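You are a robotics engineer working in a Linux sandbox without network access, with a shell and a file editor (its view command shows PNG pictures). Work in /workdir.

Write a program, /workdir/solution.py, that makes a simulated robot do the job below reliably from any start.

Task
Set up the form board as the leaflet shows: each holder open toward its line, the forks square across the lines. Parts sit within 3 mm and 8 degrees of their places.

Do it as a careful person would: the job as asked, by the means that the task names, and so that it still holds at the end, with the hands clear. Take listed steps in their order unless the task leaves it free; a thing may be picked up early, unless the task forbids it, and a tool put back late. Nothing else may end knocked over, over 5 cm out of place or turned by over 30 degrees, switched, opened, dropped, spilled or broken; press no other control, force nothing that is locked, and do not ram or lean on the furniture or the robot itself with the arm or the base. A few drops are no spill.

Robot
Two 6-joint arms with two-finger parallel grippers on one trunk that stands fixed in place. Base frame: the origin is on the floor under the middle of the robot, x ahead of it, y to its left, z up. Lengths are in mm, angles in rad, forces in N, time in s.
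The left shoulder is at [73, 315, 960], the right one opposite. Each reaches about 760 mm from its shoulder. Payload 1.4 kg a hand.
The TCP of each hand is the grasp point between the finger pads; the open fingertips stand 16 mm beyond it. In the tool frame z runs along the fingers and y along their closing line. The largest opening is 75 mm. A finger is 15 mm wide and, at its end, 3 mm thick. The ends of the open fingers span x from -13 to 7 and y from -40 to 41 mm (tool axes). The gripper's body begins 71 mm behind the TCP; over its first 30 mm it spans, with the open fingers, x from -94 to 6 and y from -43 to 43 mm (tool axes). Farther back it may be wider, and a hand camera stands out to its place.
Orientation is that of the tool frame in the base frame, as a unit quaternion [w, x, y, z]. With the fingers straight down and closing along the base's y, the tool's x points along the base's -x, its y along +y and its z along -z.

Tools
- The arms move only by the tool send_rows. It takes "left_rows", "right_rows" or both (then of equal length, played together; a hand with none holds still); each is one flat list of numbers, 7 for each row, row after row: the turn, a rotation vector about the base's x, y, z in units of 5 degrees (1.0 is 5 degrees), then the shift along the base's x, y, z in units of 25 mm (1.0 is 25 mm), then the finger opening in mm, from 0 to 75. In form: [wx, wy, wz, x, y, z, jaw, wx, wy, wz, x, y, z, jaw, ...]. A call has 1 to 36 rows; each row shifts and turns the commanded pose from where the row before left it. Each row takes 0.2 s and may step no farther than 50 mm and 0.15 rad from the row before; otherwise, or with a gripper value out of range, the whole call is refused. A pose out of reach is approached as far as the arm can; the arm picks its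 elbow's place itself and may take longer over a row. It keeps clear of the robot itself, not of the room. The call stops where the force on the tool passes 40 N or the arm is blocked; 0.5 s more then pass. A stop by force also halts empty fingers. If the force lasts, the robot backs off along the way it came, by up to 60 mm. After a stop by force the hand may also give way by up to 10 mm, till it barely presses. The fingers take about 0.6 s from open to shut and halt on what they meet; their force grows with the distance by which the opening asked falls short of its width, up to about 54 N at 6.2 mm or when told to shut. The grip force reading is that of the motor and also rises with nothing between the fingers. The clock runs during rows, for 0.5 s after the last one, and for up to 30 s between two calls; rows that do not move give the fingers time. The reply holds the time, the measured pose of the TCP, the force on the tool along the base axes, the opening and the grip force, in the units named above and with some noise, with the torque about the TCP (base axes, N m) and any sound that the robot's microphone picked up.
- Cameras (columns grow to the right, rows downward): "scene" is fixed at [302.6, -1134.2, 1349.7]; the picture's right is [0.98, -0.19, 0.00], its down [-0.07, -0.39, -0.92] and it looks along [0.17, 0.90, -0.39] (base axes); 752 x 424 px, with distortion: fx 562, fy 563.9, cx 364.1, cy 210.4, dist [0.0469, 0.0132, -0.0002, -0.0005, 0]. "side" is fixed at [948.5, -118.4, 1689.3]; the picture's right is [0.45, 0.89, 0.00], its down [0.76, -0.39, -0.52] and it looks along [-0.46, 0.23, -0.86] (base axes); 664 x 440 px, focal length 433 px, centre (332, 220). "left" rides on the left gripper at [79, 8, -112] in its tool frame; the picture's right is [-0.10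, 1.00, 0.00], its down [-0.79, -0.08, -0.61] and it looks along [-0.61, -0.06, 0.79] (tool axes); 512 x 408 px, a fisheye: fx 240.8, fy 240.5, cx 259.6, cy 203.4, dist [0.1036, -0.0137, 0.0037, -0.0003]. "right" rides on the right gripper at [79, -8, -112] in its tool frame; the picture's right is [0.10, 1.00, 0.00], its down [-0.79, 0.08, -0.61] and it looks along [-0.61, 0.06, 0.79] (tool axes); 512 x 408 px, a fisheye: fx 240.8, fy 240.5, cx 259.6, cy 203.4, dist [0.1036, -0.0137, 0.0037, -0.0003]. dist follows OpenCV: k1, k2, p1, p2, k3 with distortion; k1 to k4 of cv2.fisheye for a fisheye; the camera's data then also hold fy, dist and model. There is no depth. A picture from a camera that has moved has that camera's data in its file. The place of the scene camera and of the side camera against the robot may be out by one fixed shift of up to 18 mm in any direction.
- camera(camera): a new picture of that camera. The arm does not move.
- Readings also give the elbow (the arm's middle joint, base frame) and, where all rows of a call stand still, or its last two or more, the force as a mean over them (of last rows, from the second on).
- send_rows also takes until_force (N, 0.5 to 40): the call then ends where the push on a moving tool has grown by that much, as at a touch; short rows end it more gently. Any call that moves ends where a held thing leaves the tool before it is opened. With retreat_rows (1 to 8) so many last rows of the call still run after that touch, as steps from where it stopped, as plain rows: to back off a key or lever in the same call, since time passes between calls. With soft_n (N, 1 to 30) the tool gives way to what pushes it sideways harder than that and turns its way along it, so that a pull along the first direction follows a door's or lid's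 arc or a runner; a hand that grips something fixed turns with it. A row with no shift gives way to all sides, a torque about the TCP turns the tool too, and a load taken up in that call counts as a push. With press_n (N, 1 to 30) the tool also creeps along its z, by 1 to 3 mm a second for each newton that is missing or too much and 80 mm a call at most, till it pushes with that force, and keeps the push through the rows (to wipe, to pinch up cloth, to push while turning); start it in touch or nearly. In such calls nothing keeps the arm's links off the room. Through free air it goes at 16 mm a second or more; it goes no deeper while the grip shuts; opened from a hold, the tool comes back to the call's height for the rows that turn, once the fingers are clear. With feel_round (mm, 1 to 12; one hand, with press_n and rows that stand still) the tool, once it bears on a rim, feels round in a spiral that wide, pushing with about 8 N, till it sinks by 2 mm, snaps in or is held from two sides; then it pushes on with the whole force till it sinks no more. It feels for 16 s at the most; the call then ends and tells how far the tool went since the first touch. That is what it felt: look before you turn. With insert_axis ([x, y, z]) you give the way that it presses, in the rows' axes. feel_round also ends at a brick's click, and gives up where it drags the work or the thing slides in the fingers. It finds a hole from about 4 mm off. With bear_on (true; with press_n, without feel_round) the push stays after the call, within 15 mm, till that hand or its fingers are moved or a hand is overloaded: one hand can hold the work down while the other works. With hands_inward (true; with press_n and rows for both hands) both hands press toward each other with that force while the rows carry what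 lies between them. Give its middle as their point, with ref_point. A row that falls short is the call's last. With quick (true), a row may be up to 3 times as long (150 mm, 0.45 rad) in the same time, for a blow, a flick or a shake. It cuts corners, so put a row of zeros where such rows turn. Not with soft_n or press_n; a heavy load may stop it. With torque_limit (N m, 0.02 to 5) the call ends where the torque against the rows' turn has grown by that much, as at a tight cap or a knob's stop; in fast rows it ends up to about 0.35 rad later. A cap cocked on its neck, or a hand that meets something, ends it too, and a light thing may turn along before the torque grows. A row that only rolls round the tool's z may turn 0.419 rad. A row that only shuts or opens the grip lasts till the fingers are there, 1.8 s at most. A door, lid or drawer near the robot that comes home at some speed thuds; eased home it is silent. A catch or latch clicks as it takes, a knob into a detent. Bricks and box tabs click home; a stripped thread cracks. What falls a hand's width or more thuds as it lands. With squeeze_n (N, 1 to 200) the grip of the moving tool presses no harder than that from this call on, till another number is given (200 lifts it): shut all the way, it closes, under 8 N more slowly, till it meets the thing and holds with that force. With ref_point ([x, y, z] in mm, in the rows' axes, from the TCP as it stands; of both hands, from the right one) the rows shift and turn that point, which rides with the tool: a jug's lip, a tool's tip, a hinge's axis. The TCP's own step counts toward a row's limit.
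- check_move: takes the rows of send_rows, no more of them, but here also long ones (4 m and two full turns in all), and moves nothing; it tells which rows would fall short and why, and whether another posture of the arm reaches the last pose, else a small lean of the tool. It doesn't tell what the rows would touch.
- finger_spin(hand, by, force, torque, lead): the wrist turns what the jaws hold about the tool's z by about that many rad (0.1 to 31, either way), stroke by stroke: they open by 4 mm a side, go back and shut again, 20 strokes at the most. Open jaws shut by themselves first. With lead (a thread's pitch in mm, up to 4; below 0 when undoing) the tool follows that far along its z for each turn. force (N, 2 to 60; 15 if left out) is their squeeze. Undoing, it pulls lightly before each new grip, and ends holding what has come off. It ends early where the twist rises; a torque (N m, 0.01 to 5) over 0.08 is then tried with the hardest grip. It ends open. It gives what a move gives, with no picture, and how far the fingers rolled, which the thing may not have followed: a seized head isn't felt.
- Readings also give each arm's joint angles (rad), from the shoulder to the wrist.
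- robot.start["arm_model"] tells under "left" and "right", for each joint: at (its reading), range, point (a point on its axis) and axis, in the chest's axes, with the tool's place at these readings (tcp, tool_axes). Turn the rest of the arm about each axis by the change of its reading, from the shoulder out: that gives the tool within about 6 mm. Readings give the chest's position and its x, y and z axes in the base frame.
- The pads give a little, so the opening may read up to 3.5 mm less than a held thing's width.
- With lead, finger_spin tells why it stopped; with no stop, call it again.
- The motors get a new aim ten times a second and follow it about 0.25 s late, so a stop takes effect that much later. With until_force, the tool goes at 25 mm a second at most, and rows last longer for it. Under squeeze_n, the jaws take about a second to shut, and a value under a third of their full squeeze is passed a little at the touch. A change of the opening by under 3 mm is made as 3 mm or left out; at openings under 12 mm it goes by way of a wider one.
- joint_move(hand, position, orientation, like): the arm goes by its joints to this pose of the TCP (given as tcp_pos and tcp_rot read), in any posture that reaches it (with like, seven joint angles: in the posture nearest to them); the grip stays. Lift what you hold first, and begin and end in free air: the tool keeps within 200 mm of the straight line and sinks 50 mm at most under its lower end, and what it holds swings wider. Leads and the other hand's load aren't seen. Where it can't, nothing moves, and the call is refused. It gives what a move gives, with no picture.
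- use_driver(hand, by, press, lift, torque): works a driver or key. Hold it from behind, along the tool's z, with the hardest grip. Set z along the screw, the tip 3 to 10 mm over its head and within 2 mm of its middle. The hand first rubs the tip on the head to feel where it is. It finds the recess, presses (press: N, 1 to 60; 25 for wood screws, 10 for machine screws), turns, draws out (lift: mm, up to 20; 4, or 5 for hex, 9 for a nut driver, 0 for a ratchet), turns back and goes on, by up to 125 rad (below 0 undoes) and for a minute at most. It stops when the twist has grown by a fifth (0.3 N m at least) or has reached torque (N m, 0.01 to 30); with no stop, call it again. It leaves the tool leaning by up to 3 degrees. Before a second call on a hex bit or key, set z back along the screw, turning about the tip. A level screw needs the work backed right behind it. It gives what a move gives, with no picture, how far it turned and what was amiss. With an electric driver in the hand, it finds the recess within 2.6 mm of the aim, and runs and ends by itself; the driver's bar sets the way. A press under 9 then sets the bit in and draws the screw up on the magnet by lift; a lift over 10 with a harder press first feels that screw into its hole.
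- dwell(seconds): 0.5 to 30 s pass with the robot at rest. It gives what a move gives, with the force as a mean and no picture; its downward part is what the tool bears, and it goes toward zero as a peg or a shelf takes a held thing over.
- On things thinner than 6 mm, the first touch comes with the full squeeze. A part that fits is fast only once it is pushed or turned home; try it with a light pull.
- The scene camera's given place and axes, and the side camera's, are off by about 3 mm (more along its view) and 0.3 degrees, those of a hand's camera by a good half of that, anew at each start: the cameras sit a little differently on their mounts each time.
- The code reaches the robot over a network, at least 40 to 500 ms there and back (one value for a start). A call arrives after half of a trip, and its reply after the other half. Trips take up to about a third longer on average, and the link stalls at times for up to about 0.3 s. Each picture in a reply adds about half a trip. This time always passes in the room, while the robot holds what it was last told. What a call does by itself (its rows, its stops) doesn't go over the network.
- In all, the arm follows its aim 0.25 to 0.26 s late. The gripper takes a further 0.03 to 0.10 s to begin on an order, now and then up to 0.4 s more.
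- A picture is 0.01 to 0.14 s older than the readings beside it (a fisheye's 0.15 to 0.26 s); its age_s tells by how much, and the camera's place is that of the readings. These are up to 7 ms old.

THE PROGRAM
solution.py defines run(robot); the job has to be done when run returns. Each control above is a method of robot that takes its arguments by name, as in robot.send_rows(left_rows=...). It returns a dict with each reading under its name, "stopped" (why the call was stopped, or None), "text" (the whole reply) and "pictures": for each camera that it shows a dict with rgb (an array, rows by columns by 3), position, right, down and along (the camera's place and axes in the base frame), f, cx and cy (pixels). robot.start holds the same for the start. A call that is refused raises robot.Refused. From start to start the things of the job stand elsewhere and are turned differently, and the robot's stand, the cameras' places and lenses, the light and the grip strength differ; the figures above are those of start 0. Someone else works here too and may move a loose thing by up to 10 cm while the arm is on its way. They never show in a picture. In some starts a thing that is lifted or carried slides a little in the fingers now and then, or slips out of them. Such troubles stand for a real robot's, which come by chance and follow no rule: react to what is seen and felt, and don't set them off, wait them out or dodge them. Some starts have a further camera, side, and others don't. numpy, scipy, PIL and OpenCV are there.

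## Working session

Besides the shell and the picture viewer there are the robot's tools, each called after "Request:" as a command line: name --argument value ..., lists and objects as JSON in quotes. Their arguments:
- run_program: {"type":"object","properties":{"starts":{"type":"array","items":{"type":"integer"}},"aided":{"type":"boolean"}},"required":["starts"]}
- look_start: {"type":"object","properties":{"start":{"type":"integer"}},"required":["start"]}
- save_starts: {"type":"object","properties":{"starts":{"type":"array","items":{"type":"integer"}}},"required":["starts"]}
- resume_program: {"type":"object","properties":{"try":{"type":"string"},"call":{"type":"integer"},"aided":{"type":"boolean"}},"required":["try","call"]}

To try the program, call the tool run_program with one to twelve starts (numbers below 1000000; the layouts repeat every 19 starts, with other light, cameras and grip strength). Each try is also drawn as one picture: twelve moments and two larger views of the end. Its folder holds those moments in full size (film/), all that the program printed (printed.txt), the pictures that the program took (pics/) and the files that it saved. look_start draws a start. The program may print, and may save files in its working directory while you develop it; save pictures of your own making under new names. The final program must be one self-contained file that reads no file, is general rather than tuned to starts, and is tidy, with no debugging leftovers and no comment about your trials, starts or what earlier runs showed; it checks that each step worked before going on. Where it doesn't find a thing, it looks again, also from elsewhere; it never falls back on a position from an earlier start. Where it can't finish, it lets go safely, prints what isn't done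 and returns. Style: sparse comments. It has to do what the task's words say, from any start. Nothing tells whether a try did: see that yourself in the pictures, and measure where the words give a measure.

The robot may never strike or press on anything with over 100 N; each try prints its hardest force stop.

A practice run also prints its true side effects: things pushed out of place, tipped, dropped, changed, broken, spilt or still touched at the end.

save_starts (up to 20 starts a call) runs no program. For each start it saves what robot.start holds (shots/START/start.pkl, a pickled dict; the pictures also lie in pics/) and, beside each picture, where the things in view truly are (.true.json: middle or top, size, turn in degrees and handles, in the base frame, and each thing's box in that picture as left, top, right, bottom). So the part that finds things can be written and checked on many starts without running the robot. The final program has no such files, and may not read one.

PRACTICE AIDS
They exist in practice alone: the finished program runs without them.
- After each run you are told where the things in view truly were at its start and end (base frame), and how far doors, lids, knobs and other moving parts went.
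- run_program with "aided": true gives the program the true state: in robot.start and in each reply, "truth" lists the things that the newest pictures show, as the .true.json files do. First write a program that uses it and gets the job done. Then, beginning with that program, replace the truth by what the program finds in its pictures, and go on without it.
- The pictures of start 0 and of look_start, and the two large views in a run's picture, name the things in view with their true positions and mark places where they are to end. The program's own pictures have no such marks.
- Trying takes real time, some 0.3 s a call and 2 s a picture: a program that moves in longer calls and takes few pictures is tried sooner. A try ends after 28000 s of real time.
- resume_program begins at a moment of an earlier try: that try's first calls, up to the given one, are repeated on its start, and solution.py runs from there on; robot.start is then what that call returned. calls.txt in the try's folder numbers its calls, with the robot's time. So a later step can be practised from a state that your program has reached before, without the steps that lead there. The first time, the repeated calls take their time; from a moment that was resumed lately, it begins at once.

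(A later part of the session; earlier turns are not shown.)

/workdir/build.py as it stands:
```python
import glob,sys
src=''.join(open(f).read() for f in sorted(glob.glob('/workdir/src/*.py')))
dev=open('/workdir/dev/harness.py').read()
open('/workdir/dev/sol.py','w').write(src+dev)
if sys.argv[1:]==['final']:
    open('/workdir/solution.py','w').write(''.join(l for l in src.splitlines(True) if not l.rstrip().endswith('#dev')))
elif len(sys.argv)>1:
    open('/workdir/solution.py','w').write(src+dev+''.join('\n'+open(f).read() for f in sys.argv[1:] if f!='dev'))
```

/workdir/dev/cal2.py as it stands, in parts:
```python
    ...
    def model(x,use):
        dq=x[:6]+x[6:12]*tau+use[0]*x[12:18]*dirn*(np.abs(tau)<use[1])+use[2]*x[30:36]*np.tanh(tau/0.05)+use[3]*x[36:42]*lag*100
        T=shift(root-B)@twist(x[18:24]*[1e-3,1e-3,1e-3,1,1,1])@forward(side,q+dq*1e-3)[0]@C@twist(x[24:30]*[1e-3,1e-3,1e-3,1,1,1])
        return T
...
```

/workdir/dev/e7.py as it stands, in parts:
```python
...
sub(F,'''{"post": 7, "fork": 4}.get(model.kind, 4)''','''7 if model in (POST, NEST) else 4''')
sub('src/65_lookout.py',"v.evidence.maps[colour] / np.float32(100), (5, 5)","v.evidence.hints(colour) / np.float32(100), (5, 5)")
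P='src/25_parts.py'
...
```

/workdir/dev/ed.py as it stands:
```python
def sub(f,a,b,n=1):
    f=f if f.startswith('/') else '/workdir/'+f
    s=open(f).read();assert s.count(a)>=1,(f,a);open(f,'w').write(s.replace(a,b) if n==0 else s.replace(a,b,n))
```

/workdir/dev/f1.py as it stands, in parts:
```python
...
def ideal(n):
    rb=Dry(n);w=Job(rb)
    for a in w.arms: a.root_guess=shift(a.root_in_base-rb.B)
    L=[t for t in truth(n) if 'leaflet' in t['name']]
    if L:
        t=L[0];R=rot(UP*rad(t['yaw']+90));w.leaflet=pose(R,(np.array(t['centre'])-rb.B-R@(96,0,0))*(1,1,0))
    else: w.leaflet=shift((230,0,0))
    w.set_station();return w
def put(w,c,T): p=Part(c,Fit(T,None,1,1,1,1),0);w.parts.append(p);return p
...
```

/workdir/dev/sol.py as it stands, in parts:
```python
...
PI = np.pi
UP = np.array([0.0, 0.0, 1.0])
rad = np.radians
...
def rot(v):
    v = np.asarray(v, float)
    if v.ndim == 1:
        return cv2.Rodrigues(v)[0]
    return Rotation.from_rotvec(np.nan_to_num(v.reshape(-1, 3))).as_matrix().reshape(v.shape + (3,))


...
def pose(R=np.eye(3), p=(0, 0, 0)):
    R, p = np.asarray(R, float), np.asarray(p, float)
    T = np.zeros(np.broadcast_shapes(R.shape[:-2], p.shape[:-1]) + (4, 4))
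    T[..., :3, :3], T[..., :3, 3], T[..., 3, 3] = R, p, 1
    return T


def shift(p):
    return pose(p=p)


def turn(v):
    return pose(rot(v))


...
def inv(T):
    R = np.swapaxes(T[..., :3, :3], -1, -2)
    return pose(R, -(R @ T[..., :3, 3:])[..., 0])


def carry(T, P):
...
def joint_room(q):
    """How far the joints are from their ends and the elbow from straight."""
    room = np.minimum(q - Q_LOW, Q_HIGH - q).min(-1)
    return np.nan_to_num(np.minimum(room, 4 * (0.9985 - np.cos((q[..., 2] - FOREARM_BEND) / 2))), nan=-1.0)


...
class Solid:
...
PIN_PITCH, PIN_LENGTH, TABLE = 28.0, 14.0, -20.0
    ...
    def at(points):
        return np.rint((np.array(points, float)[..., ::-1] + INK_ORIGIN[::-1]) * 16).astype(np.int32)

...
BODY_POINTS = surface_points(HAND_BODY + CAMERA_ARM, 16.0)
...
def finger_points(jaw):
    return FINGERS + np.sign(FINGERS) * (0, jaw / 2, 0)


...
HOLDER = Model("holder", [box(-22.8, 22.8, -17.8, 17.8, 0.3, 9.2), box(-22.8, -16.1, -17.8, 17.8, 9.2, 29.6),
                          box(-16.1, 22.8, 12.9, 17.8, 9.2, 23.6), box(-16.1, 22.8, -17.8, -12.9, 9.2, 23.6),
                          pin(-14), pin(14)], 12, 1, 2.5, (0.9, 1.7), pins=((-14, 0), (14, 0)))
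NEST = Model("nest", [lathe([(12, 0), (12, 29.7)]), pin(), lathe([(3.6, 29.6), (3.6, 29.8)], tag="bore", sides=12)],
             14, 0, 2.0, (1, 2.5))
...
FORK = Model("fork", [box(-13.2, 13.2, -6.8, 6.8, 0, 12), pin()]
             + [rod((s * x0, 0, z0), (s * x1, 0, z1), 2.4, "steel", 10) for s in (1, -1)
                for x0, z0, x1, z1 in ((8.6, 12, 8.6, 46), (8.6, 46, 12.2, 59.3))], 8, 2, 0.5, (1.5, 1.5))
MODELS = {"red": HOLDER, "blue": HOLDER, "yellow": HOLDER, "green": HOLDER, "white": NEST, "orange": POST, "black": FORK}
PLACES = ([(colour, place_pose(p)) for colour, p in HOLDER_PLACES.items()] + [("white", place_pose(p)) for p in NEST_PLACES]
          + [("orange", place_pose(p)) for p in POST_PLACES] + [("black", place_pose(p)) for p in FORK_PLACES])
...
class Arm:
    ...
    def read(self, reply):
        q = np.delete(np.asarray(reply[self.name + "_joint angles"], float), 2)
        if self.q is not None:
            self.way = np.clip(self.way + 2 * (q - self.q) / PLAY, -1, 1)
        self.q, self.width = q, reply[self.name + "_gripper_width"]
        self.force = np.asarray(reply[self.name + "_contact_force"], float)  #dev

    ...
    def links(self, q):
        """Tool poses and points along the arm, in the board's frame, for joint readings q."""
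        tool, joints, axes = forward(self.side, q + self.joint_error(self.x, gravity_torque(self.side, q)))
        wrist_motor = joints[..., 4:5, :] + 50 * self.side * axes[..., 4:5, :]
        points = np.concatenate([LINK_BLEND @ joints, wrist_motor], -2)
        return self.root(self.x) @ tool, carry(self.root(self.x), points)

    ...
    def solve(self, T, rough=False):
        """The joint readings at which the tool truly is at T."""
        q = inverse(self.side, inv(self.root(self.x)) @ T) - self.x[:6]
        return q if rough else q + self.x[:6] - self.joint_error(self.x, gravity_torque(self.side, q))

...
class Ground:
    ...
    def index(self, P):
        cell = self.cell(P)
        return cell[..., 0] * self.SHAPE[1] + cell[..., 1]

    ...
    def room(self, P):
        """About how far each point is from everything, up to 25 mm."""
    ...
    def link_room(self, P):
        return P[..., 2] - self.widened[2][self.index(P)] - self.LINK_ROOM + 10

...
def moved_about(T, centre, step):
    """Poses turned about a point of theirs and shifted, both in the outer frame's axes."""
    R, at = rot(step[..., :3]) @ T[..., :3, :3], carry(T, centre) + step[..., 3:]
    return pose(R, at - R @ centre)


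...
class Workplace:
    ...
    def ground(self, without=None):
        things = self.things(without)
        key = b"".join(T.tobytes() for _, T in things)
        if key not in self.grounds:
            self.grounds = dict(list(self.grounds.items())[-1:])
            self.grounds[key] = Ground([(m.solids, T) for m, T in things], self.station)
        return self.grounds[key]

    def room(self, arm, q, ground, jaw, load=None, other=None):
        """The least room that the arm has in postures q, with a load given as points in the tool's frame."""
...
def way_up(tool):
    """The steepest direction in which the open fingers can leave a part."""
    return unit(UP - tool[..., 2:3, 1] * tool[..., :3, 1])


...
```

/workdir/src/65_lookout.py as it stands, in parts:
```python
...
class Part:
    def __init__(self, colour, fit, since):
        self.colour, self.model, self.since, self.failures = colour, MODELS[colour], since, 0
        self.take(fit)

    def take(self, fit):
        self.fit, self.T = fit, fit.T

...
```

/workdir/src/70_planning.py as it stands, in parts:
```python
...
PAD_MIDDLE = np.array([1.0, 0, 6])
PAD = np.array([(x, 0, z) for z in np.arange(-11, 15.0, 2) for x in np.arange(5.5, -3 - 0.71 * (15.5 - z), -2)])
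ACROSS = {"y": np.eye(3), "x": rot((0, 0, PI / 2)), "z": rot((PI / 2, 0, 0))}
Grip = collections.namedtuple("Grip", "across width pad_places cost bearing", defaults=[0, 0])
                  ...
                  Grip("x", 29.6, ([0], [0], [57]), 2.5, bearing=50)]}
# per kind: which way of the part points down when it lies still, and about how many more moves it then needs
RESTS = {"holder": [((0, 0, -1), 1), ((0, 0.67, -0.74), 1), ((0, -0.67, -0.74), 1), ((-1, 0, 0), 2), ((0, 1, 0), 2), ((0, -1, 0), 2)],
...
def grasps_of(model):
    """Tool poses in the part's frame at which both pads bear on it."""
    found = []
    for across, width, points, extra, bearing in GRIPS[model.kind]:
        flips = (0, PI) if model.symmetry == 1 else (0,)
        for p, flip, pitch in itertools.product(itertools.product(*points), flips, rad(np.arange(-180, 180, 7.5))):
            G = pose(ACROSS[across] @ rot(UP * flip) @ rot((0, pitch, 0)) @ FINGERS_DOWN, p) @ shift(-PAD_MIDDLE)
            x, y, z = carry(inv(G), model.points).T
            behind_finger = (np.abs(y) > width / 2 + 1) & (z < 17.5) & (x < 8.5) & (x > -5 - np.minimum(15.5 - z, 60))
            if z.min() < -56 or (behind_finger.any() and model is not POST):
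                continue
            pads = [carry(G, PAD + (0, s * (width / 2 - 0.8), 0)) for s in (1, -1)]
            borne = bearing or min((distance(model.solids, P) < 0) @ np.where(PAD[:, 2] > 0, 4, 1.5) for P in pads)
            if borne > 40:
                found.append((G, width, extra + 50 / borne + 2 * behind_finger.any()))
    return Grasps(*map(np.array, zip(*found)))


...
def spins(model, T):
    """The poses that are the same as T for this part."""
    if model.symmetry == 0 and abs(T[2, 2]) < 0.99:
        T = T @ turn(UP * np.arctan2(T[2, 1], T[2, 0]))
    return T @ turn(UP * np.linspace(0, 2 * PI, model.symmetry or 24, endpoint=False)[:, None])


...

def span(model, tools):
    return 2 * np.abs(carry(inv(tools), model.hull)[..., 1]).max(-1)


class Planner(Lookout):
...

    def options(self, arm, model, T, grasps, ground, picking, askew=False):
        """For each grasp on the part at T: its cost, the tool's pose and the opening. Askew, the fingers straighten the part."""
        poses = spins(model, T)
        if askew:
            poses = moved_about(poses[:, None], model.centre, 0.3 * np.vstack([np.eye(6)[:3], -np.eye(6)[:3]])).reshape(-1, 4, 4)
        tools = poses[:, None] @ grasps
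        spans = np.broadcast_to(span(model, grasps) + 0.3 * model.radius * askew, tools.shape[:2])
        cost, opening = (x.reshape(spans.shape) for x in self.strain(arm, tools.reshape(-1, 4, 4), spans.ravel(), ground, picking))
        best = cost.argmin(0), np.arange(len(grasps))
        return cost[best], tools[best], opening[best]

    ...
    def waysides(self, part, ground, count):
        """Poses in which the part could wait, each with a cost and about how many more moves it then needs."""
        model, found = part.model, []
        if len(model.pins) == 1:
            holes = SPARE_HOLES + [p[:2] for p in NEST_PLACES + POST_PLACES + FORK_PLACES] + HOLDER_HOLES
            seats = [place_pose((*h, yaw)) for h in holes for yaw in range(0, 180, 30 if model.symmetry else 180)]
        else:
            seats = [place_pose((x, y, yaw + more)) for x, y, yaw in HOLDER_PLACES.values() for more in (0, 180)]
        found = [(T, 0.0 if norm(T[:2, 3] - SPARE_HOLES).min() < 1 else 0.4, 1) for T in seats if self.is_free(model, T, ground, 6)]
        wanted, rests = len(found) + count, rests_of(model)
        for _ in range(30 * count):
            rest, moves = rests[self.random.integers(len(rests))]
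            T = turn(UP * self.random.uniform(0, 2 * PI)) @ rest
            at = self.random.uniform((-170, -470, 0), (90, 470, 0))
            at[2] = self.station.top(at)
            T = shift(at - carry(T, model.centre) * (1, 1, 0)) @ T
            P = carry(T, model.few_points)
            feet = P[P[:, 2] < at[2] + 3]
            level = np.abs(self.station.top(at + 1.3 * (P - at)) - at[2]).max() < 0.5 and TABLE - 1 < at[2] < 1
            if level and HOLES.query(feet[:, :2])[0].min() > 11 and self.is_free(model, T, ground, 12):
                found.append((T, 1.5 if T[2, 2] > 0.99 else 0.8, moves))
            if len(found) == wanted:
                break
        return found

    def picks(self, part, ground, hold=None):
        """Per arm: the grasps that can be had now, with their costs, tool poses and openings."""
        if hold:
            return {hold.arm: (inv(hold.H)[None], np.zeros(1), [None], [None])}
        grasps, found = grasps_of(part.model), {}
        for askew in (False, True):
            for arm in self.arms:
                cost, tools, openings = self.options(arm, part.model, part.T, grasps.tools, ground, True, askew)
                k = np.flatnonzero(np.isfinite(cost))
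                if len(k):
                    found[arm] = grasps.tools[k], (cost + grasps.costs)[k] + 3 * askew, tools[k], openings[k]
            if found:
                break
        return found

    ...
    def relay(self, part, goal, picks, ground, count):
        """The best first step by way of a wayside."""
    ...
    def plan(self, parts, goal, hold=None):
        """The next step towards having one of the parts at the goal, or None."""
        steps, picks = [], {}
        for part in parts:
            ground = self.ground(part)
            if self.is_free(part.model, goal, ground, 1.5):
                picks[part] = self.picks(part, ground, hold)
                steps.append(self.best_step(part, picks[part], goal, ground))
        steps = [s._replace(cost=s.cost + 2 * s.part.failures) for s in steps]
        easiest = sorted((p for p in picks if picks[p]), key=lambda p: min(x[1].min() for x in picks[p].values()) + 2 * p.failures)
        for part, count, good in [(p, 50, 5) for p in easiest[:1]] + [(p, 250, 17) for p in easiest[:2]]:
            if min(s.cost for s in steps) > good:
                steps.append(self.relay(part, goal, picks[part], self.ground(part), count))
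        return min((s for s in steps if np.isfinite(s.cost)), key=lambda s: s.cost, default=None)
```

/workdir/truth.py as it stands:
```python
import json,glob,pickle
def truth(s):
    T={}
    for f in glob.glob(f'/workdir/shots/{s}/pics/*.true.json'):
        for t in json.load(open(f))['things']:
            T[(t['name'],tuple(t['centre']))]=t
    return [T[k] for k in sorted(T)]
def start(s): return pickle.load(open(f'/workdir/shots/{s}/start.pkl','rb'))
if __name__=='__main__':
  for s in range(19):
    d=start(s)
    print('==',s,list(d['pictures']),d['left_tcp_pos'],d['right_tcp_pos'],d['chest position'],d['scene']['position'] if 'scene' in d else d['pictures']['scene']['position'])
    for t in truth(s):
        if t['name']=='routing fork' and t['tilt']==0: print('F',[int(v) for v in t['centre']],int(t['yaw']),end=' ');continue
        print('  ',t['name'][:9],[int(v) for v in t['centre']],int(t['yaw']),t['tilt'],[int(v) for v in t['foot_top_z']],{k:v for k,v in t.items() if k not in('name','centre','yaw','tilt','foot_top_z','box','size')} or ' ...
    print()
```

```bash
cd /workdir/dev && cat > e9.py <<'E'
from ed import sub
P='src/70_planning.py'
s=open('/workdir/'+P).read()
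a=s.index('ACROSS = ');b=s.index('# per kind: which way')
s=s[:a]+'''ACROSS = {"y": [np.eye(3)], "x": [rot(UP * PI / 2)], "z": [rot((PI / 2, 0, 0))], "any": rot(UP * np.arange(12)[:, None] * PI / 12)}
# the line on which the fingers close, the width there, where the pads' middle may be, a cost, and the least area borne
Grip = collections.namedtuple("Grip", "across width pad_places cost bearing", defaults=[0, 40])
GRIPS = {"holder": [Grip("y", 35.6, ((-9, 0, 9), [0], (12, 16))), Grip("x", 45.6, ([0], (-9, 0, 9), (7, 12)), 0.7),
                    Grip("z", 23.3, ((0, 8, 15), (-13, 13), [12]), 1.2), Grip("z", 29.3, ([-20], (-11, 11), [15]), 1.5),
                    Grip("any", 7.4, ((-14, 14), [0], (-12, -9)), 9, 15)],
         "nest": [Grip("y", 24, ([0], [0], (12, 17, 22)))],
         "post": [Grip("y", 13, ([0], [0], (16, 24, 32, 40)))],
         "fork": [Grip("y", 13.6, ((-5, 0, 5), [0], (7, 10, 12))), Grip("x", 26.4, ([0], (-4, 0, 4), (4, 8)), 1.5),
                  Grip("x", 22, ([0], (-3, 0, 3), (26, 34, 42)), 2, 25), Grip("x", 29, ([0], [0], [56]), 5, 0)]}
'''+s[b:]
open('/workdir/'+P,'w').write(s)
sub(P,'''        for p, flip, pitch in itertools.product(itertools.product(*points), flips, rad(np.arange(-180, 180, 7.5))):
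            G = pose(ACROSS[across] @ rot(UP * flip)''','''        for p, R, flip, pitch in itertools.product(itertools.product(*points), ACROSS[across], flips, np.arange(48) * PI / 24):
            G = pose(R @ rot(UP * flip)''')
sub(P,'''            borne = bearing or min(''','''            borne = min(''')
sub(P,'''            if borne > 40:
                found.append((G, width, extra + 50 / borne + 2''','''            if borne >= bearing:
                found.append((G, width, extra + 50 / max(borne, 25) + 2''')
sub(P,'''def span(model, tools):
    return 2 * np.abs(carry(inv(tools), model.hull)[..., 1]).max(-1)''','''def span(model, tools):
    """How far apart the fingers must be to pass the part, or only the pin that they take."""
    return np.where(carry(tools, PAD_MIDDLE)[..., 2] < -5, 6, 2 * np.abs(carry(inv(tools), model.hull)[..., 1]).max(-1))''')
# relays get dearer
s=open('/workdir/'+P).read()
a=s.index('        steps = [s._replace(cost=s.cost + 2 * s.part.failures)')
s=s[:a]+'''        easiest = sorted((p for p in picks if picks[p]), key=lambda p: min(x[1].min() for x in picks[p].values()) + 2 * p.failures)
        for part, count, good in [(p, 50, 5) for p in easiest[:1]] + [(p, 250, 17) for p in easiest[:2]]:
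            if min(s.cost for s in steps) > good + 2 * part.relays:
                step = self.relay(part, goal, picks[part], self.ground(part), count)
                steps.append(step._replace(cost=step.cost + 2 * part.relays))
        return min((s for s in steps if np.isfinite(s.cost)), key=lambda s: s.cost + 2 * s.part.failures, default=None)

'''
open('/workdir/'+P,'w').write(s)
sub(P,"and TABLE - 1 < at[2] < 1\n","and TABLE - 1 < at[2] < (-10 if model is NEST else 1)\n")
L='src/65_lookout.py'
sub(L,"self.colour, self.model, self.since, self.failures = colour, MODELS[colour], since, 0\n","self.colour, self.model, self.since = colour, MODELS[colour], since\n        self.failures = self.relays = 0\n")
E
python3 e9.py; cd ..; python3 build.py; cd dev; cat > f3.py <<'E'
from f1 import *
import time
t=time.time()
for m in (HOLDER,FORK): g=grasps_of(m);print(m.kind,len(g.tools),dict(zip(*np.unique(g.widths,return_counts=True))),time.time()-t)
w=ideal(11);R=rot(UP*rad(83))@rot((-PI/2,0,0))
for dx in (0,6):
  w.parts=[];T=pose(R,np.array([201+dx,-59,-2.2])-R@HOLDER.middle);p=put(w,'yellow',T);print(T[:3,2])
  for a,(g,c,tools,o) in w.picks(p,w.ground(p)).items():
    print(a.name,len(c))
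    for k in np.argsort(c)[:5]: print('  %.1f'%c[k],carry(g[k],PAD_MIDDLE).round(),'z',tools[k][:3,2].round(2),'y',tools[k][:3,1].round(2),o[k],joint_room(a.solve(tools[k])).round(3))
  t=time.time();s=w.plan([p],PLACES[2][1]);print(s and (s.cost,s.target.round(1)),time.time()-t)
E
python3 f3.py; python3 f1.py 0 11 14
```

```text
holder 1566 {np.float64(7.4): np.int64(302), np.float64(23.3): np.int64(84), np.float64(29.3): np.int64(28), np.float64(35.6): np.int64(576), np.float64(45.6): np.int64(576)} 1.2208359241485596
fork 830 {np.float64(13.6): np.int64(432), np.float64(22.0): np.int64(122), np.float64(26.4): np.int64(235), np.float64(29.0): np.int64(41)} 1.6023459434509277
[-0.99  0.12  0.  ]
None 0.046838998794555664
[-0.99  0.12  0.  ]
None 0.014241456985473633
layout 0 [510. 100.] [230.   0.]
   black [66. 70.]  r n  0  l n 10 cost 3.3 tilt 23 y [0. 1. 0.] at [ 5.  0. 12.]
layout 11 [560. -50.] [230.   0.]
   blue [118.  70.]  r n  0  l n  2 cost 4.3 tilt 53 y [-0. -1.  0.] at [ 9.  0. 16.]
   black [66. 70.]  r n  3 cost 7.7 tilt 60 y [-1.  0.  0.] at [ 0.  0. 56.] l n  4 cost 7.5 tilt 53 y [-1.  0.  0.] at [ 0.  0. 56.]
layout 14 [510.  50.] [230.   0.]
   black [66. 70.]  r n  2 cost 8.2 tilt 60 y [-1.  0.  0.] at [ 0.  0. 56.] l n  8 cost 3.3 tilt 23 y [0. 1. 0.] at [ 5.  0. 12.]
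```

```bash
cd /workdir/dev; cat > f4.py <<'E'
from f1 import *
w=ideal(11);R=rot(UP*rad(83))@rot((-PI/2,0,0));print(w.leaflet[:2,3])
T=pose(R,np.array([201,-59,-2.2])-R@HOLDER.middle);a=w.arms[0];g=grasps_of(HOLDER);ground=w.ground()
tools=T@g.tools;q=a.solve(shift(way_up(tools)*np.array([0,15,35])[:,None,None])@tools,rough=True);sl=joint_room(q)
body=ground.room(carry(tools,BODY_POINTS)).min(1);lk=ground.link_room(a.links(np.nan_to_num(q[0]))[1][:,5:]).min(1)
for k in np.flatnonzero((sl[0]>0)&(body>0)):
    print(g.widths[k],carry(g.tools[k],PAD_MIDDLE).round(),'z',tools[k][:3,2].round(2),'y',tools[k][:3,1].round(2),sl[:,k].round(3),body[k].round(1),lk[k].round(),q[0,k].round(1))
print('any orientation at pin');rng=np.random.default_rng(0);Rs=Rotation.random(200000,random_state=rng).as_matrix();Rs=Rs[(Rs[:,2,2]<-.2)&(Rs[:,0,2]>.4)]
for p in (carry(T,(-14,0,-10)),carry(T,(14,0,-10)),carry(T,(-10,-15,8))):
  tl=pose(Rs,p)@shift(-PAD_MIDDLE);s=joint_room(a.solve(tl,rough=True));tl=tl[s>.02];b=ground.room(carry(tl,BODY_POINTS)).min(1);tl=tl[b>4.5];print(p,len(tl))
  ax=np.abs(tl[:,:3,1]@T[:3,2])
  for k in np.argsort(ax)[:4]: print('   askew %.0f'%np.degrees(np.arcsin(ax[k])),'z',tl[k][:3,2].round(2),'y',tl[k][:3,1].round(2))
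  print('   least incline',np.degrees(np.arcsin(np.abs(tl[:,2,1]).min())))
E
python3 f4.py
```

```text
[230.   0.]
any orientation at pin
[216.96 -75.06  -2.2 ] 1
   askew 27 z [ 0.73  0.38 -0.57] y [-0.5  -0.28 -0.82]
   least incline 55.259327646546666
[220.37 -47.27  -2.2 ] 0Traceback (most recent call last):
  File "/workdir/dev/f4.py", line 13, in <module>
    print('   least incline',np.degrees(np.arcsin(np.abs(tl[:,2,1]).min())))
                                                  ~~~~~~~~~~~~~~~~~~~~~^^
    return umr_minimum(a, axis, None, out, keepdims, initial, where)
ValueError: zero-size array to reduction operation minimum which has no identity
```

```bash
cd /workdir/dev; sed -i 's#rot((-PI/2,0,0))#rot((PI/2,0,0))#' f3.py f4.py; sed -i 's/(-10,-15,8)/(-10,15,8)/' f4.py; python3 f3.py | tail -n +3; python3 f4.py
```

```text
[ 0.99 -0.12  0.  ]
right 1
  16.8 [-14.   0. -12.] z [ 0.76  0.25 -0.6 ] y [0.29 0.7  0.65] 27.8661308661363 0.055
(np.float64(44.41397711845337), array([[  -0.7,   -0. ,    0.8, -109.2],
       [   0.8,   -0. ,    0.7,    3.8],
       [   0. ,    1. ,    0. ,   17.8],
       [   0. ,    0. ,    0. ,    1. ]])) 0.5862717628479004
[ 0.99 -0.12  0.  ]
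None 0.03946089744567871
[230.   0.]
any orientation at pin
[181.63 -70.73  -2.2 ] 431
   askew 11 z [ 0.75  0.27 -0.6 ] y [0.28 0.7  0.66]
   askew 11 z [ 0.76  0.31 -0.57] y [0.27 0.65 0.71]
   askew 13 z [ 0.74  0.35 -0.58] y [0.3  0.6  0.74]
   askew 15 z [ 0.75  0.26 -0.61] y [0.33 0.64 0.69]
   least incline 35.7598689492611
[185.04 -42.94  -2.2 ] 204
   askew 17 z [ 0.78  0.29 -0.56] y [0.36 0.52 0.77]
   askew 18 z [ 0.78  0.23 -0.59] y [0.38 0.57 0.73]
   askew 18 z [ 0.81  0.14 -0.57] y [0.39 0.61 0.69]
   askew 18 z [ 0.47  0.64 -0.6 ] y [-0.38 -0.47 -0.8 ]
   least incline 41.185424806565415
[199.98 -68.95  12.8 ] 653
   askew 6 z [ 0.81  0.33 -0.49] y [0.19 0.64 0.75]
   askew 8 z [ 0.8   0.41 -0.44] y [0.19 0.51 0.84]
   askew 8 z [ 0.79  0.41 -0.45] y [0.21 0.5  0.84]
   askew 9 z [ 0.81  0.26 -0.52] y [0.23 0.67 0.7 ]
   least incline 40.02234396413343
```

```bash
cd /workdir/dev && cat > e10.py <<'E'
from ed import sub
P='src/70_planning.py'
sub(P,'''        poses = spins(model, T)
        if askew:
            poses = moved_about(poses[:, None], model.centre, 0.3 * np.vstack([np.eye(6)[:3], -np.eye(6)[:3]])).reshape(-1, 4, 4)
        tools = poses[:, None] @ grasps
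        spans = np.broadcast_to(span(model, grasps) + 0.3 * model.radius * askew, tools.shape[:2])
''','''        tools = spins(model, T)[:, None] @ grasps
        if askew:
            ways = np.c_[np.cos(np.arange(12) * PI / 6), np.zeros(12), np.sin(np.arange(12) * PI / 6)]
            skews = shift(PAD_MIDDLE) @ turn(askew * ways) @ shift(-PAD_MIDDLE)
            tools = (tools @ skews[:, None, None]).reshape(-1, len(grasps), 4, 4)
        spans = np.broadcast_to(span(model, grasps) * (1 + 0.7 * askew), tools.shape[:2])
''')
sub(P,"picking, askew=False):","picking, askew=0):")
sub(P,"for askew in (False, True):","for askew in (0, 0.2, 0.35, 0.5):")
sub(P,"[k] + 3 * askew,","[k] + 10 * askew,")
sub(P,"            if found:\n                break","            if sum(len(x[1]) for x in found.values()) > 2 * (askew > 0):\n                break")
sub('dev/f3.py',"for dx in (0,6):","for dx in (-5,0,5,10,15):")
sub('dev/f3.py',"s.target.round(1))","s.target[:3,3].round(1))")
sub('dev/f3.py',"[:5]:","[:3]:")
E
python3 e10.py; cd ..; python3 build.py; cd dev; python3 f3.py | tail -n +3
```

```text
[ 0.99 -0.12  0.  ]
None 0.19335722923278809
[ 0.99 -0.12  0.  ]
None 0.16353893280029297
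[ 0.99 -0.12  0.  ]
right 1
  18.9 [-14.   0. -12.] z [ 0.77  0.05 -0.63] y [0.49 0.59 0.64] 19.1 0.044
None 0.6673774719238281
[ 0.99 -0.12  0.  ]
None 0.1680765151977539
[ 0.99 -0.12  0.  ]
right 1
  20.5 [-14.   0. -12.] z [ 0.78  0.13 -0.61] y [0.53 0.38 0.76] 19.1 0.046
None 0.7252945899963379
```

```bash
cd /workdir/dev; cat > f5.py <<'E'
from f1 import *
w=ideal(11);R=rot(UP*rad(83))@rot((PI/2,0,0))
T=pose(R,np.array([201,-59,-2.2])-R@HOLDER.middle);a=w.arms[0];g=grasps_of(HOLDER);ground=w.ground()
ways = np.c_[np.cos(np.arange(12) * PI / 6), np.zeros(12), np.sin(np.arange(12) * PI / 6)]
for ask in (.2,.35,.5):
  skews = shift(PAD_MIDDLE) @ turn(ask * ways) @ shift(-PAD_MIDDLE)
  tools=((T@g.tools)[None]@skews[:,None]).reshape(-1,4,4);idx=np.tile(np.arange(len(g.tools)),12)
  k=(tools[:,2,2]<-.3);tools,idx=tools[k],idx[k]
  q=a.solve(shift(way_up(tools)*np.array([0,35])[:,None,None])@tools,rough=True);sl=joint_room(q)
  k=sl[0]>0;tools,idx,sl,q=tools[k],idx[k],sl[:,k],q[0,k]
  body=ground.room(carry(tools,BODY_POINTS)).min(1);lk=ground.link_room(a.links(q)[1][:,5:]).min(1)
  print('askew',ask,len(tools),(body>3).sum())
  for k in np.flatnonzero((body>3)&(sl[0]>.015))[:12]:
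    print('  ',g.widths[idx[k]],carry(g.tools[idx[k]],PAD_MIDDLE).round(),'z',tools[k][:3,2].round(2),'y',tools[k][:3,1].round(2),sl[:,k].round(3),body[k].round(1),lk[k].round(),ground.room(carry(tools[k],finger_points(19))).min().round(1))
pg=g.tools[g.widths<8];print(np.unique(np.c_[carry(pg,PAD_MIDDLE)[:,2],np.degrees(np.arcsin(pg[:,2,2])),np.sign(pg[:,2,0].round(3))].round(),axis=0,return_counts=True))
E
python3 f5.py
```

```text
askew 0.2 121 2
   7.4 [-14.   0. -12.] z [ 0.73  0.29 -0.62] y [0.28 0.7  0.66] [0.01 0.11] 11.2 82.0 0.1
   7.4 [-14.   0. -12.] z [ 0.74  0.34 -0.57] y [0.27 0.63 0.73] [0.06 0.17] 8.0 72.0 -3.0
askew 0.35 295 9
   7.4 [-14.   0. -12.] z [ 0.78  0.23 -0.58] y [0.35 0.61 0.71] [0.12 0.25] 9.5 75.0 -2.2
   7.4 [-14.   0. -12.] z [ 0.76  0.12 -0.64] y [0.42 0.65 0.63] [0.06 0.19] 12.5 86.0 1.2
   7.4 [-14.   0. -12.] z [ 0.78  0.28 -0.56] y [0.4  0.46 0.79] [0.15 0.33] 4.9 64.0 -4.3
   7.4 [-14.   0. -12.] z [ 0.8   0.22 -0.56] y [0.38 0.53 0.76] [0.17 0.33] 6.1 68.0 -3.9
   7.4 [-14.   0. -12.] z [ 0.72  0.3  -0.63] y [0.4  0.56 0.73] [0.02 0.17] 12.8 77.0 -0.6
   7.4 [-14.   0. -12.] z [ 0.55  0.6  -0.58] y [-0.4  -0.42 -0.81] [0.09 0.06] 7.0 57.0 -4.6
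   7.4 [ 14.   0. -12.] z [ 0.55  0.6  -0.58] y [-0.4  -0.42 -0.81] [0.12 0.1 ] 7.0 57.0 -2.8
askew 0.5 499 19
   7.4 [-14.   0. -12.] z [ 0.81 -0.05 -0.58] y [0.51 0.54 0.67] [0.16 0.32] 3.9 78.0 -4.6
   7.4 [-14.   0. -12.] z [ 0.77  0.05 -0.63] y [0.49 0.59 0.64] [0.08 0.23] 13.2 85.0 0.0
   7.4 [-14.   0. -12.] z [ 0.83  0.1  -0.55] y [0.49 0.35 0.8 ] [0.25 0.46] 4.0 62.0 -6.7
   7.4 [-14.   0. -12.] z [ 0.79  0.2  -0.58] y [0.47 0.4  0.79] [0.17 0.37] 6.7 66.0 -3.4
   7.4 [-14.   0. -12.] z [ 0.74  0.3  -0.6 ] y [0.44 0.46 0.77] [0.08 0.25] 9.3 69.0 -2.1
   7.4 [-14.   0. -12.] z [ 0.76 -0.03 -0.65] y [0.55 0.56 0.62] [0.06 0.21] 14.1 88.0 -2.0
   7.4 [-14.   0. -12.] z [ 0.83  0.04 -0.56] y [0.52 0.32 0.79] [0.25 0.47] 4.9 64.0 -6.4
   7.4 [-14.   0. -12.] z [ 0.78  0.13 -0.61] y [0.53 0.38 0.76] [0.16 0.36] 10.3 72.0 -4.5
   7.4 [-14.   0. -12.] z [ 0.72  0.22 -0.66] y [0.53 0.43 0.73] [0.04 0.22] 15.4 78.0 0.0
   7.4 [-14.   0. -12.] z [ 0.83  0.11 -0.54] y [0.47 0.4  0.79] [0.24 0.45] 3.8 63.0 -4.9
   7.4 [-14.   0. -12.] z [ 0.77  0.19 -0.62] y [0.5  0.43 0.75] [0.12 0.31] 11.2 73.0 -1.2
   7.4 [-14.   0. -12.] z [ 0.7   0.42 -0.57] y [0.5  0.27 0.82] [0.05 0.27] 3.8 53.0 -3.2
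(array([[-12., -23.,   1.],
       [-12., -15.,   1.],
       [-12.,  -8.,   1.],
       [-12.,  -0.,   1.],
       [-12.,   8.,   1.],
       [-12.,  15.,   1.],
       [-12.,  22.,   1.],
       [-12.,  30.,   1.],
       [-12.,  38.,  -1.],
       [-12.,  45.,  -1.],
       [-12.,  53.,  -1.],
       [-12.,  60.,  -1.],
       [-12.,  68.,  -1.],
       [-12.,  75.,  -1.],
       [-12.,  82.,  -1.],
       [-12.,  82.,   1.],
       [-12.,  90.,   0.],
       [ -9.,  -8.,   1.],
       [ -9.,  -0.,   1.],
       [ -9.,   8.,   1.]]), array([ 2, 10, 14, 16, 16, 16, 16, 24,  2, 16, 16, 16, 16, 20, 28,  8, 28,  6, 16, 16]))
```

```bash
cd /workdir && ls src dev && wc -l src/* && cat src/70_planning* 
```

```text
dev:
__pycache__
a.txt
b.txt
board.py
cal.pkl
cal1.py
cal2.py
cases_holder.pkl
cases_post.pkl
col.py
cr.py
e1.py
e10.py
e2.py
e3.py
e4.py
e5.py
e6.py
e7.py
e8.py
e9.py
ed.py
f1.py
f2.py
f3.py
f4.py
f5.py
fake.py
geo.py
h0.py
h1.py
h2.py
h3.py
h4.py
h5.py
h6.py
harness.py
holds_013.pkl
jd.py
kin.py
lg.sh
mos0.py
mv.py
nestruns.pkl
nests.pkl
ortho.py
p1.py
p2.py
p3.py
rect.py
sheet.py
sol.py
st.py
t1.py
t2.py
t4.py
views.py
vs.py
w1.py
y1.py
z1.py
z10.py
z2.py
z3.py
z4.py
z5.py
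z6.py
z7.py
z8.py
z9.py

src:
10_base.py
20_station.py
25_parts.py
30_view.py
40_arm.py
45_ground.py
50_finding.py
60_workplace.py
65_lookout.py
70_planning.py
80_handling.py
90_job.py
   231 src/10_base.py
   125 src/20_station.py
   131 src/25_parts.py
   200 src/30_view.py
   266 src/40_arm.py
    54 src/45_ground.py
   290 src/50_finding.py
   176 src/60_workplace.py
   233 src/65_lookout.py
   208 src/70_planning.py
   253 src/80_handling.py
   118 src/90_job.py
  2285 total

# ---------------------------------------------------------------- grasps and moves

Grasps = collections.namedtuple("Grasps", "tools widths costs")
Hold = collections.namedtuple("Hold", "arm part H")
Step = collections.namedtuple("Step", "cost part arm grasp pick opening target")
PAD_MIDDLE = np.array([1.0, 0, 6])
PAD = np.array([(x, 0, z) for z in np.arange(-11, 15.0, 2) for x in np.arange(5.5, -3 - 0.71 * (15.5 - z), -2)])
ACROSS = {"y": [np.eye(3)], "x": [rot(UP * PI / 2)], "z": [rot((PI / 2, 0, 0))], "any": rot(UP * np.arange(12)[:, None] * PI / 12)}
# the line on which the fingers close, the width there, where the pads' middle may be, a cost, and the least area borne
Grip = collections.namedtuple("Grip", "across width pad_places cost bearing", defaults=[0, 40])
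GRIPS = {"holder": [Grip("y", 35.6, ((-9, 0, 9), [0], (12, 16))), Grip("x", 45.6, ([0], (-9, 0, 9), (7, 12)), 0.7),
                    Grip("z", 23.3, ((0, 8, 15), (-13, 13), [12]), 1.2), Grip("z", 29.3, ([-20], (-11, 11), [15]), 1.5),
                    Grip("any", 7.4, ((-14, 14), [0], (-12, -9)), 9, 15)],
         "nest": [Grip("y", 24, ([0], [0], (12, 17, 22)))],
         "post": [Grip("y", 13, ([0], [0], (16, 24, 32, 40)))],
         "fork": [Grip("y", 13.6, ((-5, 0, 5), [0], (7, 10, 12))), Grip("x", 26.4, ([0], (-4, 0, 4), (4, 8)), 1.5),
                  Grip("x", 22, ([0], (-3, 0, 3), (26, 34, 42)), 2, 25), Grip("x", 29, ([0], [0], [56]), 5, 0)]}
# per kind: which way of the part points down when it lies still, and about how many more moves it then needs
RESTS = {"holder": [((0, 0, -1), 1), ((0, 0.67, -0.74), 1), ((0, -0.67, -0.74), 1), ((-1, 0, 0), 2), ((0, 1, 0), 2), ((0, -1, 0), 2)],
         "nest": [((1, 0, 0), 2)], "post": [((1, 0, 0), 2)], "fork": [((0, 1, 0.05), 3), ((1, 0, -0.1), 2)]}


@functools.cache
def grasps_of(model):
    """Tool poses in the part's frame at which both pads bear on it."""
    found = []
    for across, width, points, extra, bearing in GRIPS[model.kind]:
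        flips = (0, PI) if model.symmetry == 1 else (0,)
        for p, R, flip, pitch in itertools.product(itertools.product(*points), ACROSS[across], flips, np.arange(48) * PI / 24):
            G = pose(R @ rot(UP * flip) @ rot((0, pitch, 0)) @ FINGERS_DOWN, p) @ shift(-PAD_MIDDLE)
            x, y, z = carry(inv(G), model.points).T
            behind_finger = (np.abs(y) > width / 2 + 1) & (z < 17.5) & (x < 8.5) & (x > -5 - np.minimum(15.5 - z, 60))
            if z.min() < -56 or (behind_finger.any() and model is not POST):
                continue
            pads = [carry(G, PAD + (0, s * (width / 2 - 0.8), 0)) for s in (1, -1)]
            borne = min((distance(model.solids, P) < 0) @ np.where(PAD[:, 2] > 0, 4, 1.5) for P in pads)
            if borne >= bearing:
                found.append((G, width, extra + 50 / max(borne, 25) + 2 * behind_finger.any()))
    return Grasps(*map(np.array, zip(*found)))


@functools.cache
def rests_of(model):
    facets = ConvexHull(model.hull).equations
    best = [facets[(facets[:, :3] @ unit(down)).argmax()] for down, _ in RESTS[model.kind]]
    return [(pose(align(f[:3], -UP), -f[3] * UP), moves) for f, (_, moves) in zip(best, RESTS[model.kind])]


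def spins(model, T):
    """The poses that are the same as T for this part."""
    if model.symmetry == 0 and abs(T[2, 2]) < 0.99:
        T = T @ turn(UP * np.arctan2(T[2, 1], T[2, 0]))
    return T @ turn(UP * np.linspace(0, 2 * PI, model.symmetry or 24, endpoint=False)[:, None])


def way_up(tool):
    """The steepest direction in which the open fingers can leave a part."""
    return unit(UP - tool[..., 2:3, 1] * tool[..., :3, 1])


def span(model, tools):
    """How far apart the fingers must be to pass the part, or only the pin that they take."""
    return np.where(carry(tools, PAD_MIDDLE)[..., 2] < -5, 6, 2 * np.abs(carry(inv(tools), model.hull)[..., 1]).max(-1))


class Planner(Lookout):
    def strain(self, arm, tools, spans, ground, picking, lenient=False):
        """How awkward each tool pose is (inf if it can't be used), and the opening to use there."""
        cost, opening = np.full(len(tools), np.inf), np.zeros(len(tools))
        least = 1.5 if lenient or (self.hold and not picking) else 3
        k = np.flatnonzero((tools[:, 2, 2] < -0.3) & (np.abs(tools[:, 2, 1]) < 0.8))
        for bad_arm, bad in self.failed_poses:
            if bad_arm is arm:
                k = k[norm(untwist(inv(bad) @ tools[k]) * np.repeat([1 / 0.2, 1 / 12], 3)) > 1] if len(k) else k
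        if len(k):
            q = arm.solve(shift(way_up(tools[k]) * np.array([0, 35, 75])[:, None, None]) @ tools[k], rough=True)
            slack = joint_room(q)
            ok = slack[:2].min(0) > 0.015 * least
            k, q, slack = k[ok], q[0, ok], slack[:, ok]
        if not len(k):
            return cost, opening
        T = tools[k]
        links = arm.links(q)[1][:, 5:]
        room = np.minimum(ground.room(carry(T, BODY_POINTS)).min(1) - 3, ground.link_room(links).min(1))
        base = (0.7 * ramp(slack[:2].min(0), 0.3, 0.045) + 0.5 * (slack[2] < 0.03) + 0.04 * np.maximum(12 - room, 0) ** 2
                + 0.6 * angle(T[:, :3, 2], -UP) ** 2 + 1.5 * T[:, 2, 1] ** 2)
        k, T, base = k[room >= least], T[room >= least], base[room >= least]

        def finger_room(jaw):
            aside = np.sign(FINGERS[:, 1:2]) * (jaw[:, None, None] / 2 * T[:, None, :3, 1])
            return ground.room(carry(T, FINGERS) + aside + 3 * UP).min(1, initial=99)

        shut = finger_room(spans[k])
        for gap, extra in ((22, 0), (11, 0.8)) if picking else ((12, 0), (7, 0.5)):
            jaw = np.minimum(spans[k] + gap, 75)
            room = np.minimum(shut, finger_room(jaw))
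            value = np.where(room >= least, base + extra + 0.07 * np.maximum(8 - room, 0) ** 2, np.inf)
            opening[k] = np.where(value < cost[k], jaw, opening[k])
            cost[k] = np.minimum(value, cost[k])
        return cost, opening

    def options(self, arm, model, T, grasps, ground, picking, askew=0):
        """For each grasp on the part at T: its cost, the tool's pose and the opening. Askew, the fingers straighten the part."""
        tools = spins(model, T)[:, None] @ grasps
        if askew:
            ways = np.c_[np.cos(np.arange(12) * PI / 6), np.zeros(12), np.sin(np.arange(12) * PI / 6)]
            skews = shift(PAD_MIDDLE) @ turn(askew * ways) @ shift(-PAD_MIDDLE)
            tools = (tools @ skews[:, None, None]).reshape(-1, len(grasps), 4, 4)
        spans = np.broadcast_to(span(model, grasps) * (1 + 0.7 * askew), tools.shape[:2])
        cost, opening = (x.reshape(spans.shape) for x in self.strain(arm, tools.reshape(-1, 4, 4), spans.ravel(), ground, picking))
        best = cost.argmin(0), np.arange(len(grasps))
        return cost[best], tools[best], opening[best]

    def is_free(self, model, T, ground, gap=3):
        P = carry(T, model.few_points)
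        return ground.room(P + (np.maximum(P[:, 2:], self.station.top(P)[:, None] + gap + 1) - P[:, 2:]) * UP).min() >= gap

    def waysides(self, part, ground, count):
        """Poses in which the part could wait, each with a cost and about how many more moves it then needs."""
        model, found = part.model, []
        if len(model.pins) == 1:
            holes = SPARE_HOLES + [p[:2] for p in NEST_PLACES + POST_PLACES + FORK_PLACES] + HOLDER_HOLES
            seats = [place_pose((*h, yaw)) for h in holes for yaw in range(0, 180, 30 if model.symmetry else 180)]
        else:
            seats = [place_pose((x, y, yaw + more)) for x, y, yaw in HOLDER_PLACES.values() for more in (0, 180)]
        found = [(T, 0.0 if norm(T[:2, 3] - SPARE_HOLES).min() < 1 else 0.4, 1) for T in seats if self.is_free(model, T, ground, 6)]
        wanted, rests = len(found) + count, rests_of(model)
        for _ in range(30 * count):
            rest, moves = rests[self.random.integers(len(rests))]
            T = turn(UP * self.random.uniform(0, 2 * PI)) @ rest
            at = self.random.uniform((-170, -470, 0), (90, 470, 0))
            at[2] = self.station.top(at)
            T = shift(at - carry(T, model.centre) * (1, 1, 0)) @ T
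            P = carry(T, model.few_points)
            feet = P[P[:, 2] < at[2] + 3]
            level = np.abs(self.station.top(at + 1.3 * (P - at)) - at[2]).max() < 0.5 and TABLE - 1 < at[2] < (-10 if model is NEST else 1)
            if level and HOLES.query(feet[:, :2])[0].min() > 11 and self.is_free(model, T, ground, 12):
                found.append((T, 1.5 if T[2, 2] > 0.99 else 0.8, moves))
            if len(found) == wanted:
                break
        return found

    def picks(self, part, ground, hold=None):
        """Per arm: the grasps that can be had now, with their costs, tool poses and openings."""
        if hold:
            return {hold.arm: (inv(hold.H)[None], np.zeros(1), [None], [None])}
        grasps, found = grasps_of(part.model), {}
        for askew in (0, 0.2, 0.35, 0.5):
            for arm in self.arms:
                cost, tools, openings = self.options(arm, part.model, part.T, grasps.tools, ground, True, askew)
                k = np.flatnonzero(np.isfinite(cost))
                if len(k):
                    found[arm] = grasps.tools[k], (cost + grasps.costs)[k] + 10 * askew, tools[k], openings[k]
            if sum(len(x[1]) for x in found.values()) > 2 * (askew > 0):
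                break
        return found

    def best_step(self, part, picks, target, ground):
        steps = [Step(np.inf, part, *[None] * 5)]
        for arm, (grasps, costs, tools, openings) in picks.items():
            total = costs + self.options(arm, part.model, target, grasps, ground, False)[0]
            k = total.argmin()
            steps.append(Step(total[k], part, arm, grasps[k], tools[k], openings[k], target))
        return min(steps, key=lambda s: s.cost)

    def some(self, costs, count):
        """Indices of a few cheap entries, not all alike."""
        order = np.argsort(costs + self.random.uniform(0, 2.5, len(costs)))[:count]
        return order[np.isfinite(costs[order])]

    def relay(self, part, goal, picks, ground, count):
        """The best first step by way of a wayside."""
        model, grasps, lasts = part.model, grasps_of(part.model), {}
        few = 60 if model.symmetry else 14
        picks = {arm: tuple(np.asarray(x)[k] for x in pick) for arm, pick in picks.items() for k in [self.some(pick[1], few)]}
        for arm in self.arms:
            costs = self.options(arm, model, goal, grasps.tools, ground, False)[0] + grasps.costs
            k = self.some(costs, 2 * few)
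            if len(k):
                lasts[arm] = grasps.tools[k], costs[k]
        best = Step(np.inf, part, *[None] * 5)
        for T, extra, moves in self.waysides(part, ground, count) if lasts else []:
            if part.T is not None and np.all(np.less(model.apart(T, part.T), (15, 0.3))):
                continue
            step = self.best_step(part, picks, T, ground)
            if step.cost + extra + 3 < best.cost:
                rest = min((costs + self.options(arm, model, T, tools, ground, True)[0]).min() for arm, (tools, costs) in lasts.items())
                far = min(norm((T[:3, 3] - arm.root(arm.x)[:3, 3])[:2]) for arm in lasts)
                total = step.cost + extra + 3 + min(rest, 8 + 6 * moves + abs(far - 380) / 60)
                best = min(best, step._replace(cost=total), key=lambda s: s.cost)
        return best

    def plan(self, parts, goal, hold=None):
        """The next step towards having one of the parts at the goal, or None."""
        steps, picks = [], {}
        for part in parts:
            ground = self.ground(part)
            if self.is_free(part.model, goal, ground, 1.5):
                picks[part] = self.picks(part, ground, hold)
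                steps.append(self.best_step(part, picks[part], goal, ground))
        easiest = sorted((p for p in picks if picks[p]), key=lambda p: min(x[1].min() for x in picks[p].values()) + 2 * p.failures)
        for part, count, good in [(p, 50, 5) for p in easiest[:1]] + [(p, 250, 17) for p in easiest[:2]]:
            if min(s.cost for s in steps) > good + 2 * part.relays:
                step = self.relay(part, goal, picks[part], self.ground(part), count)
                steps.append(step._replace(cost=step.cost + 2 * part.relays))
        return min((s for s in steps if np.isfinite(s.cost)), key=lambda s: s.cost + 2 * s.part.failures, default=None)
```

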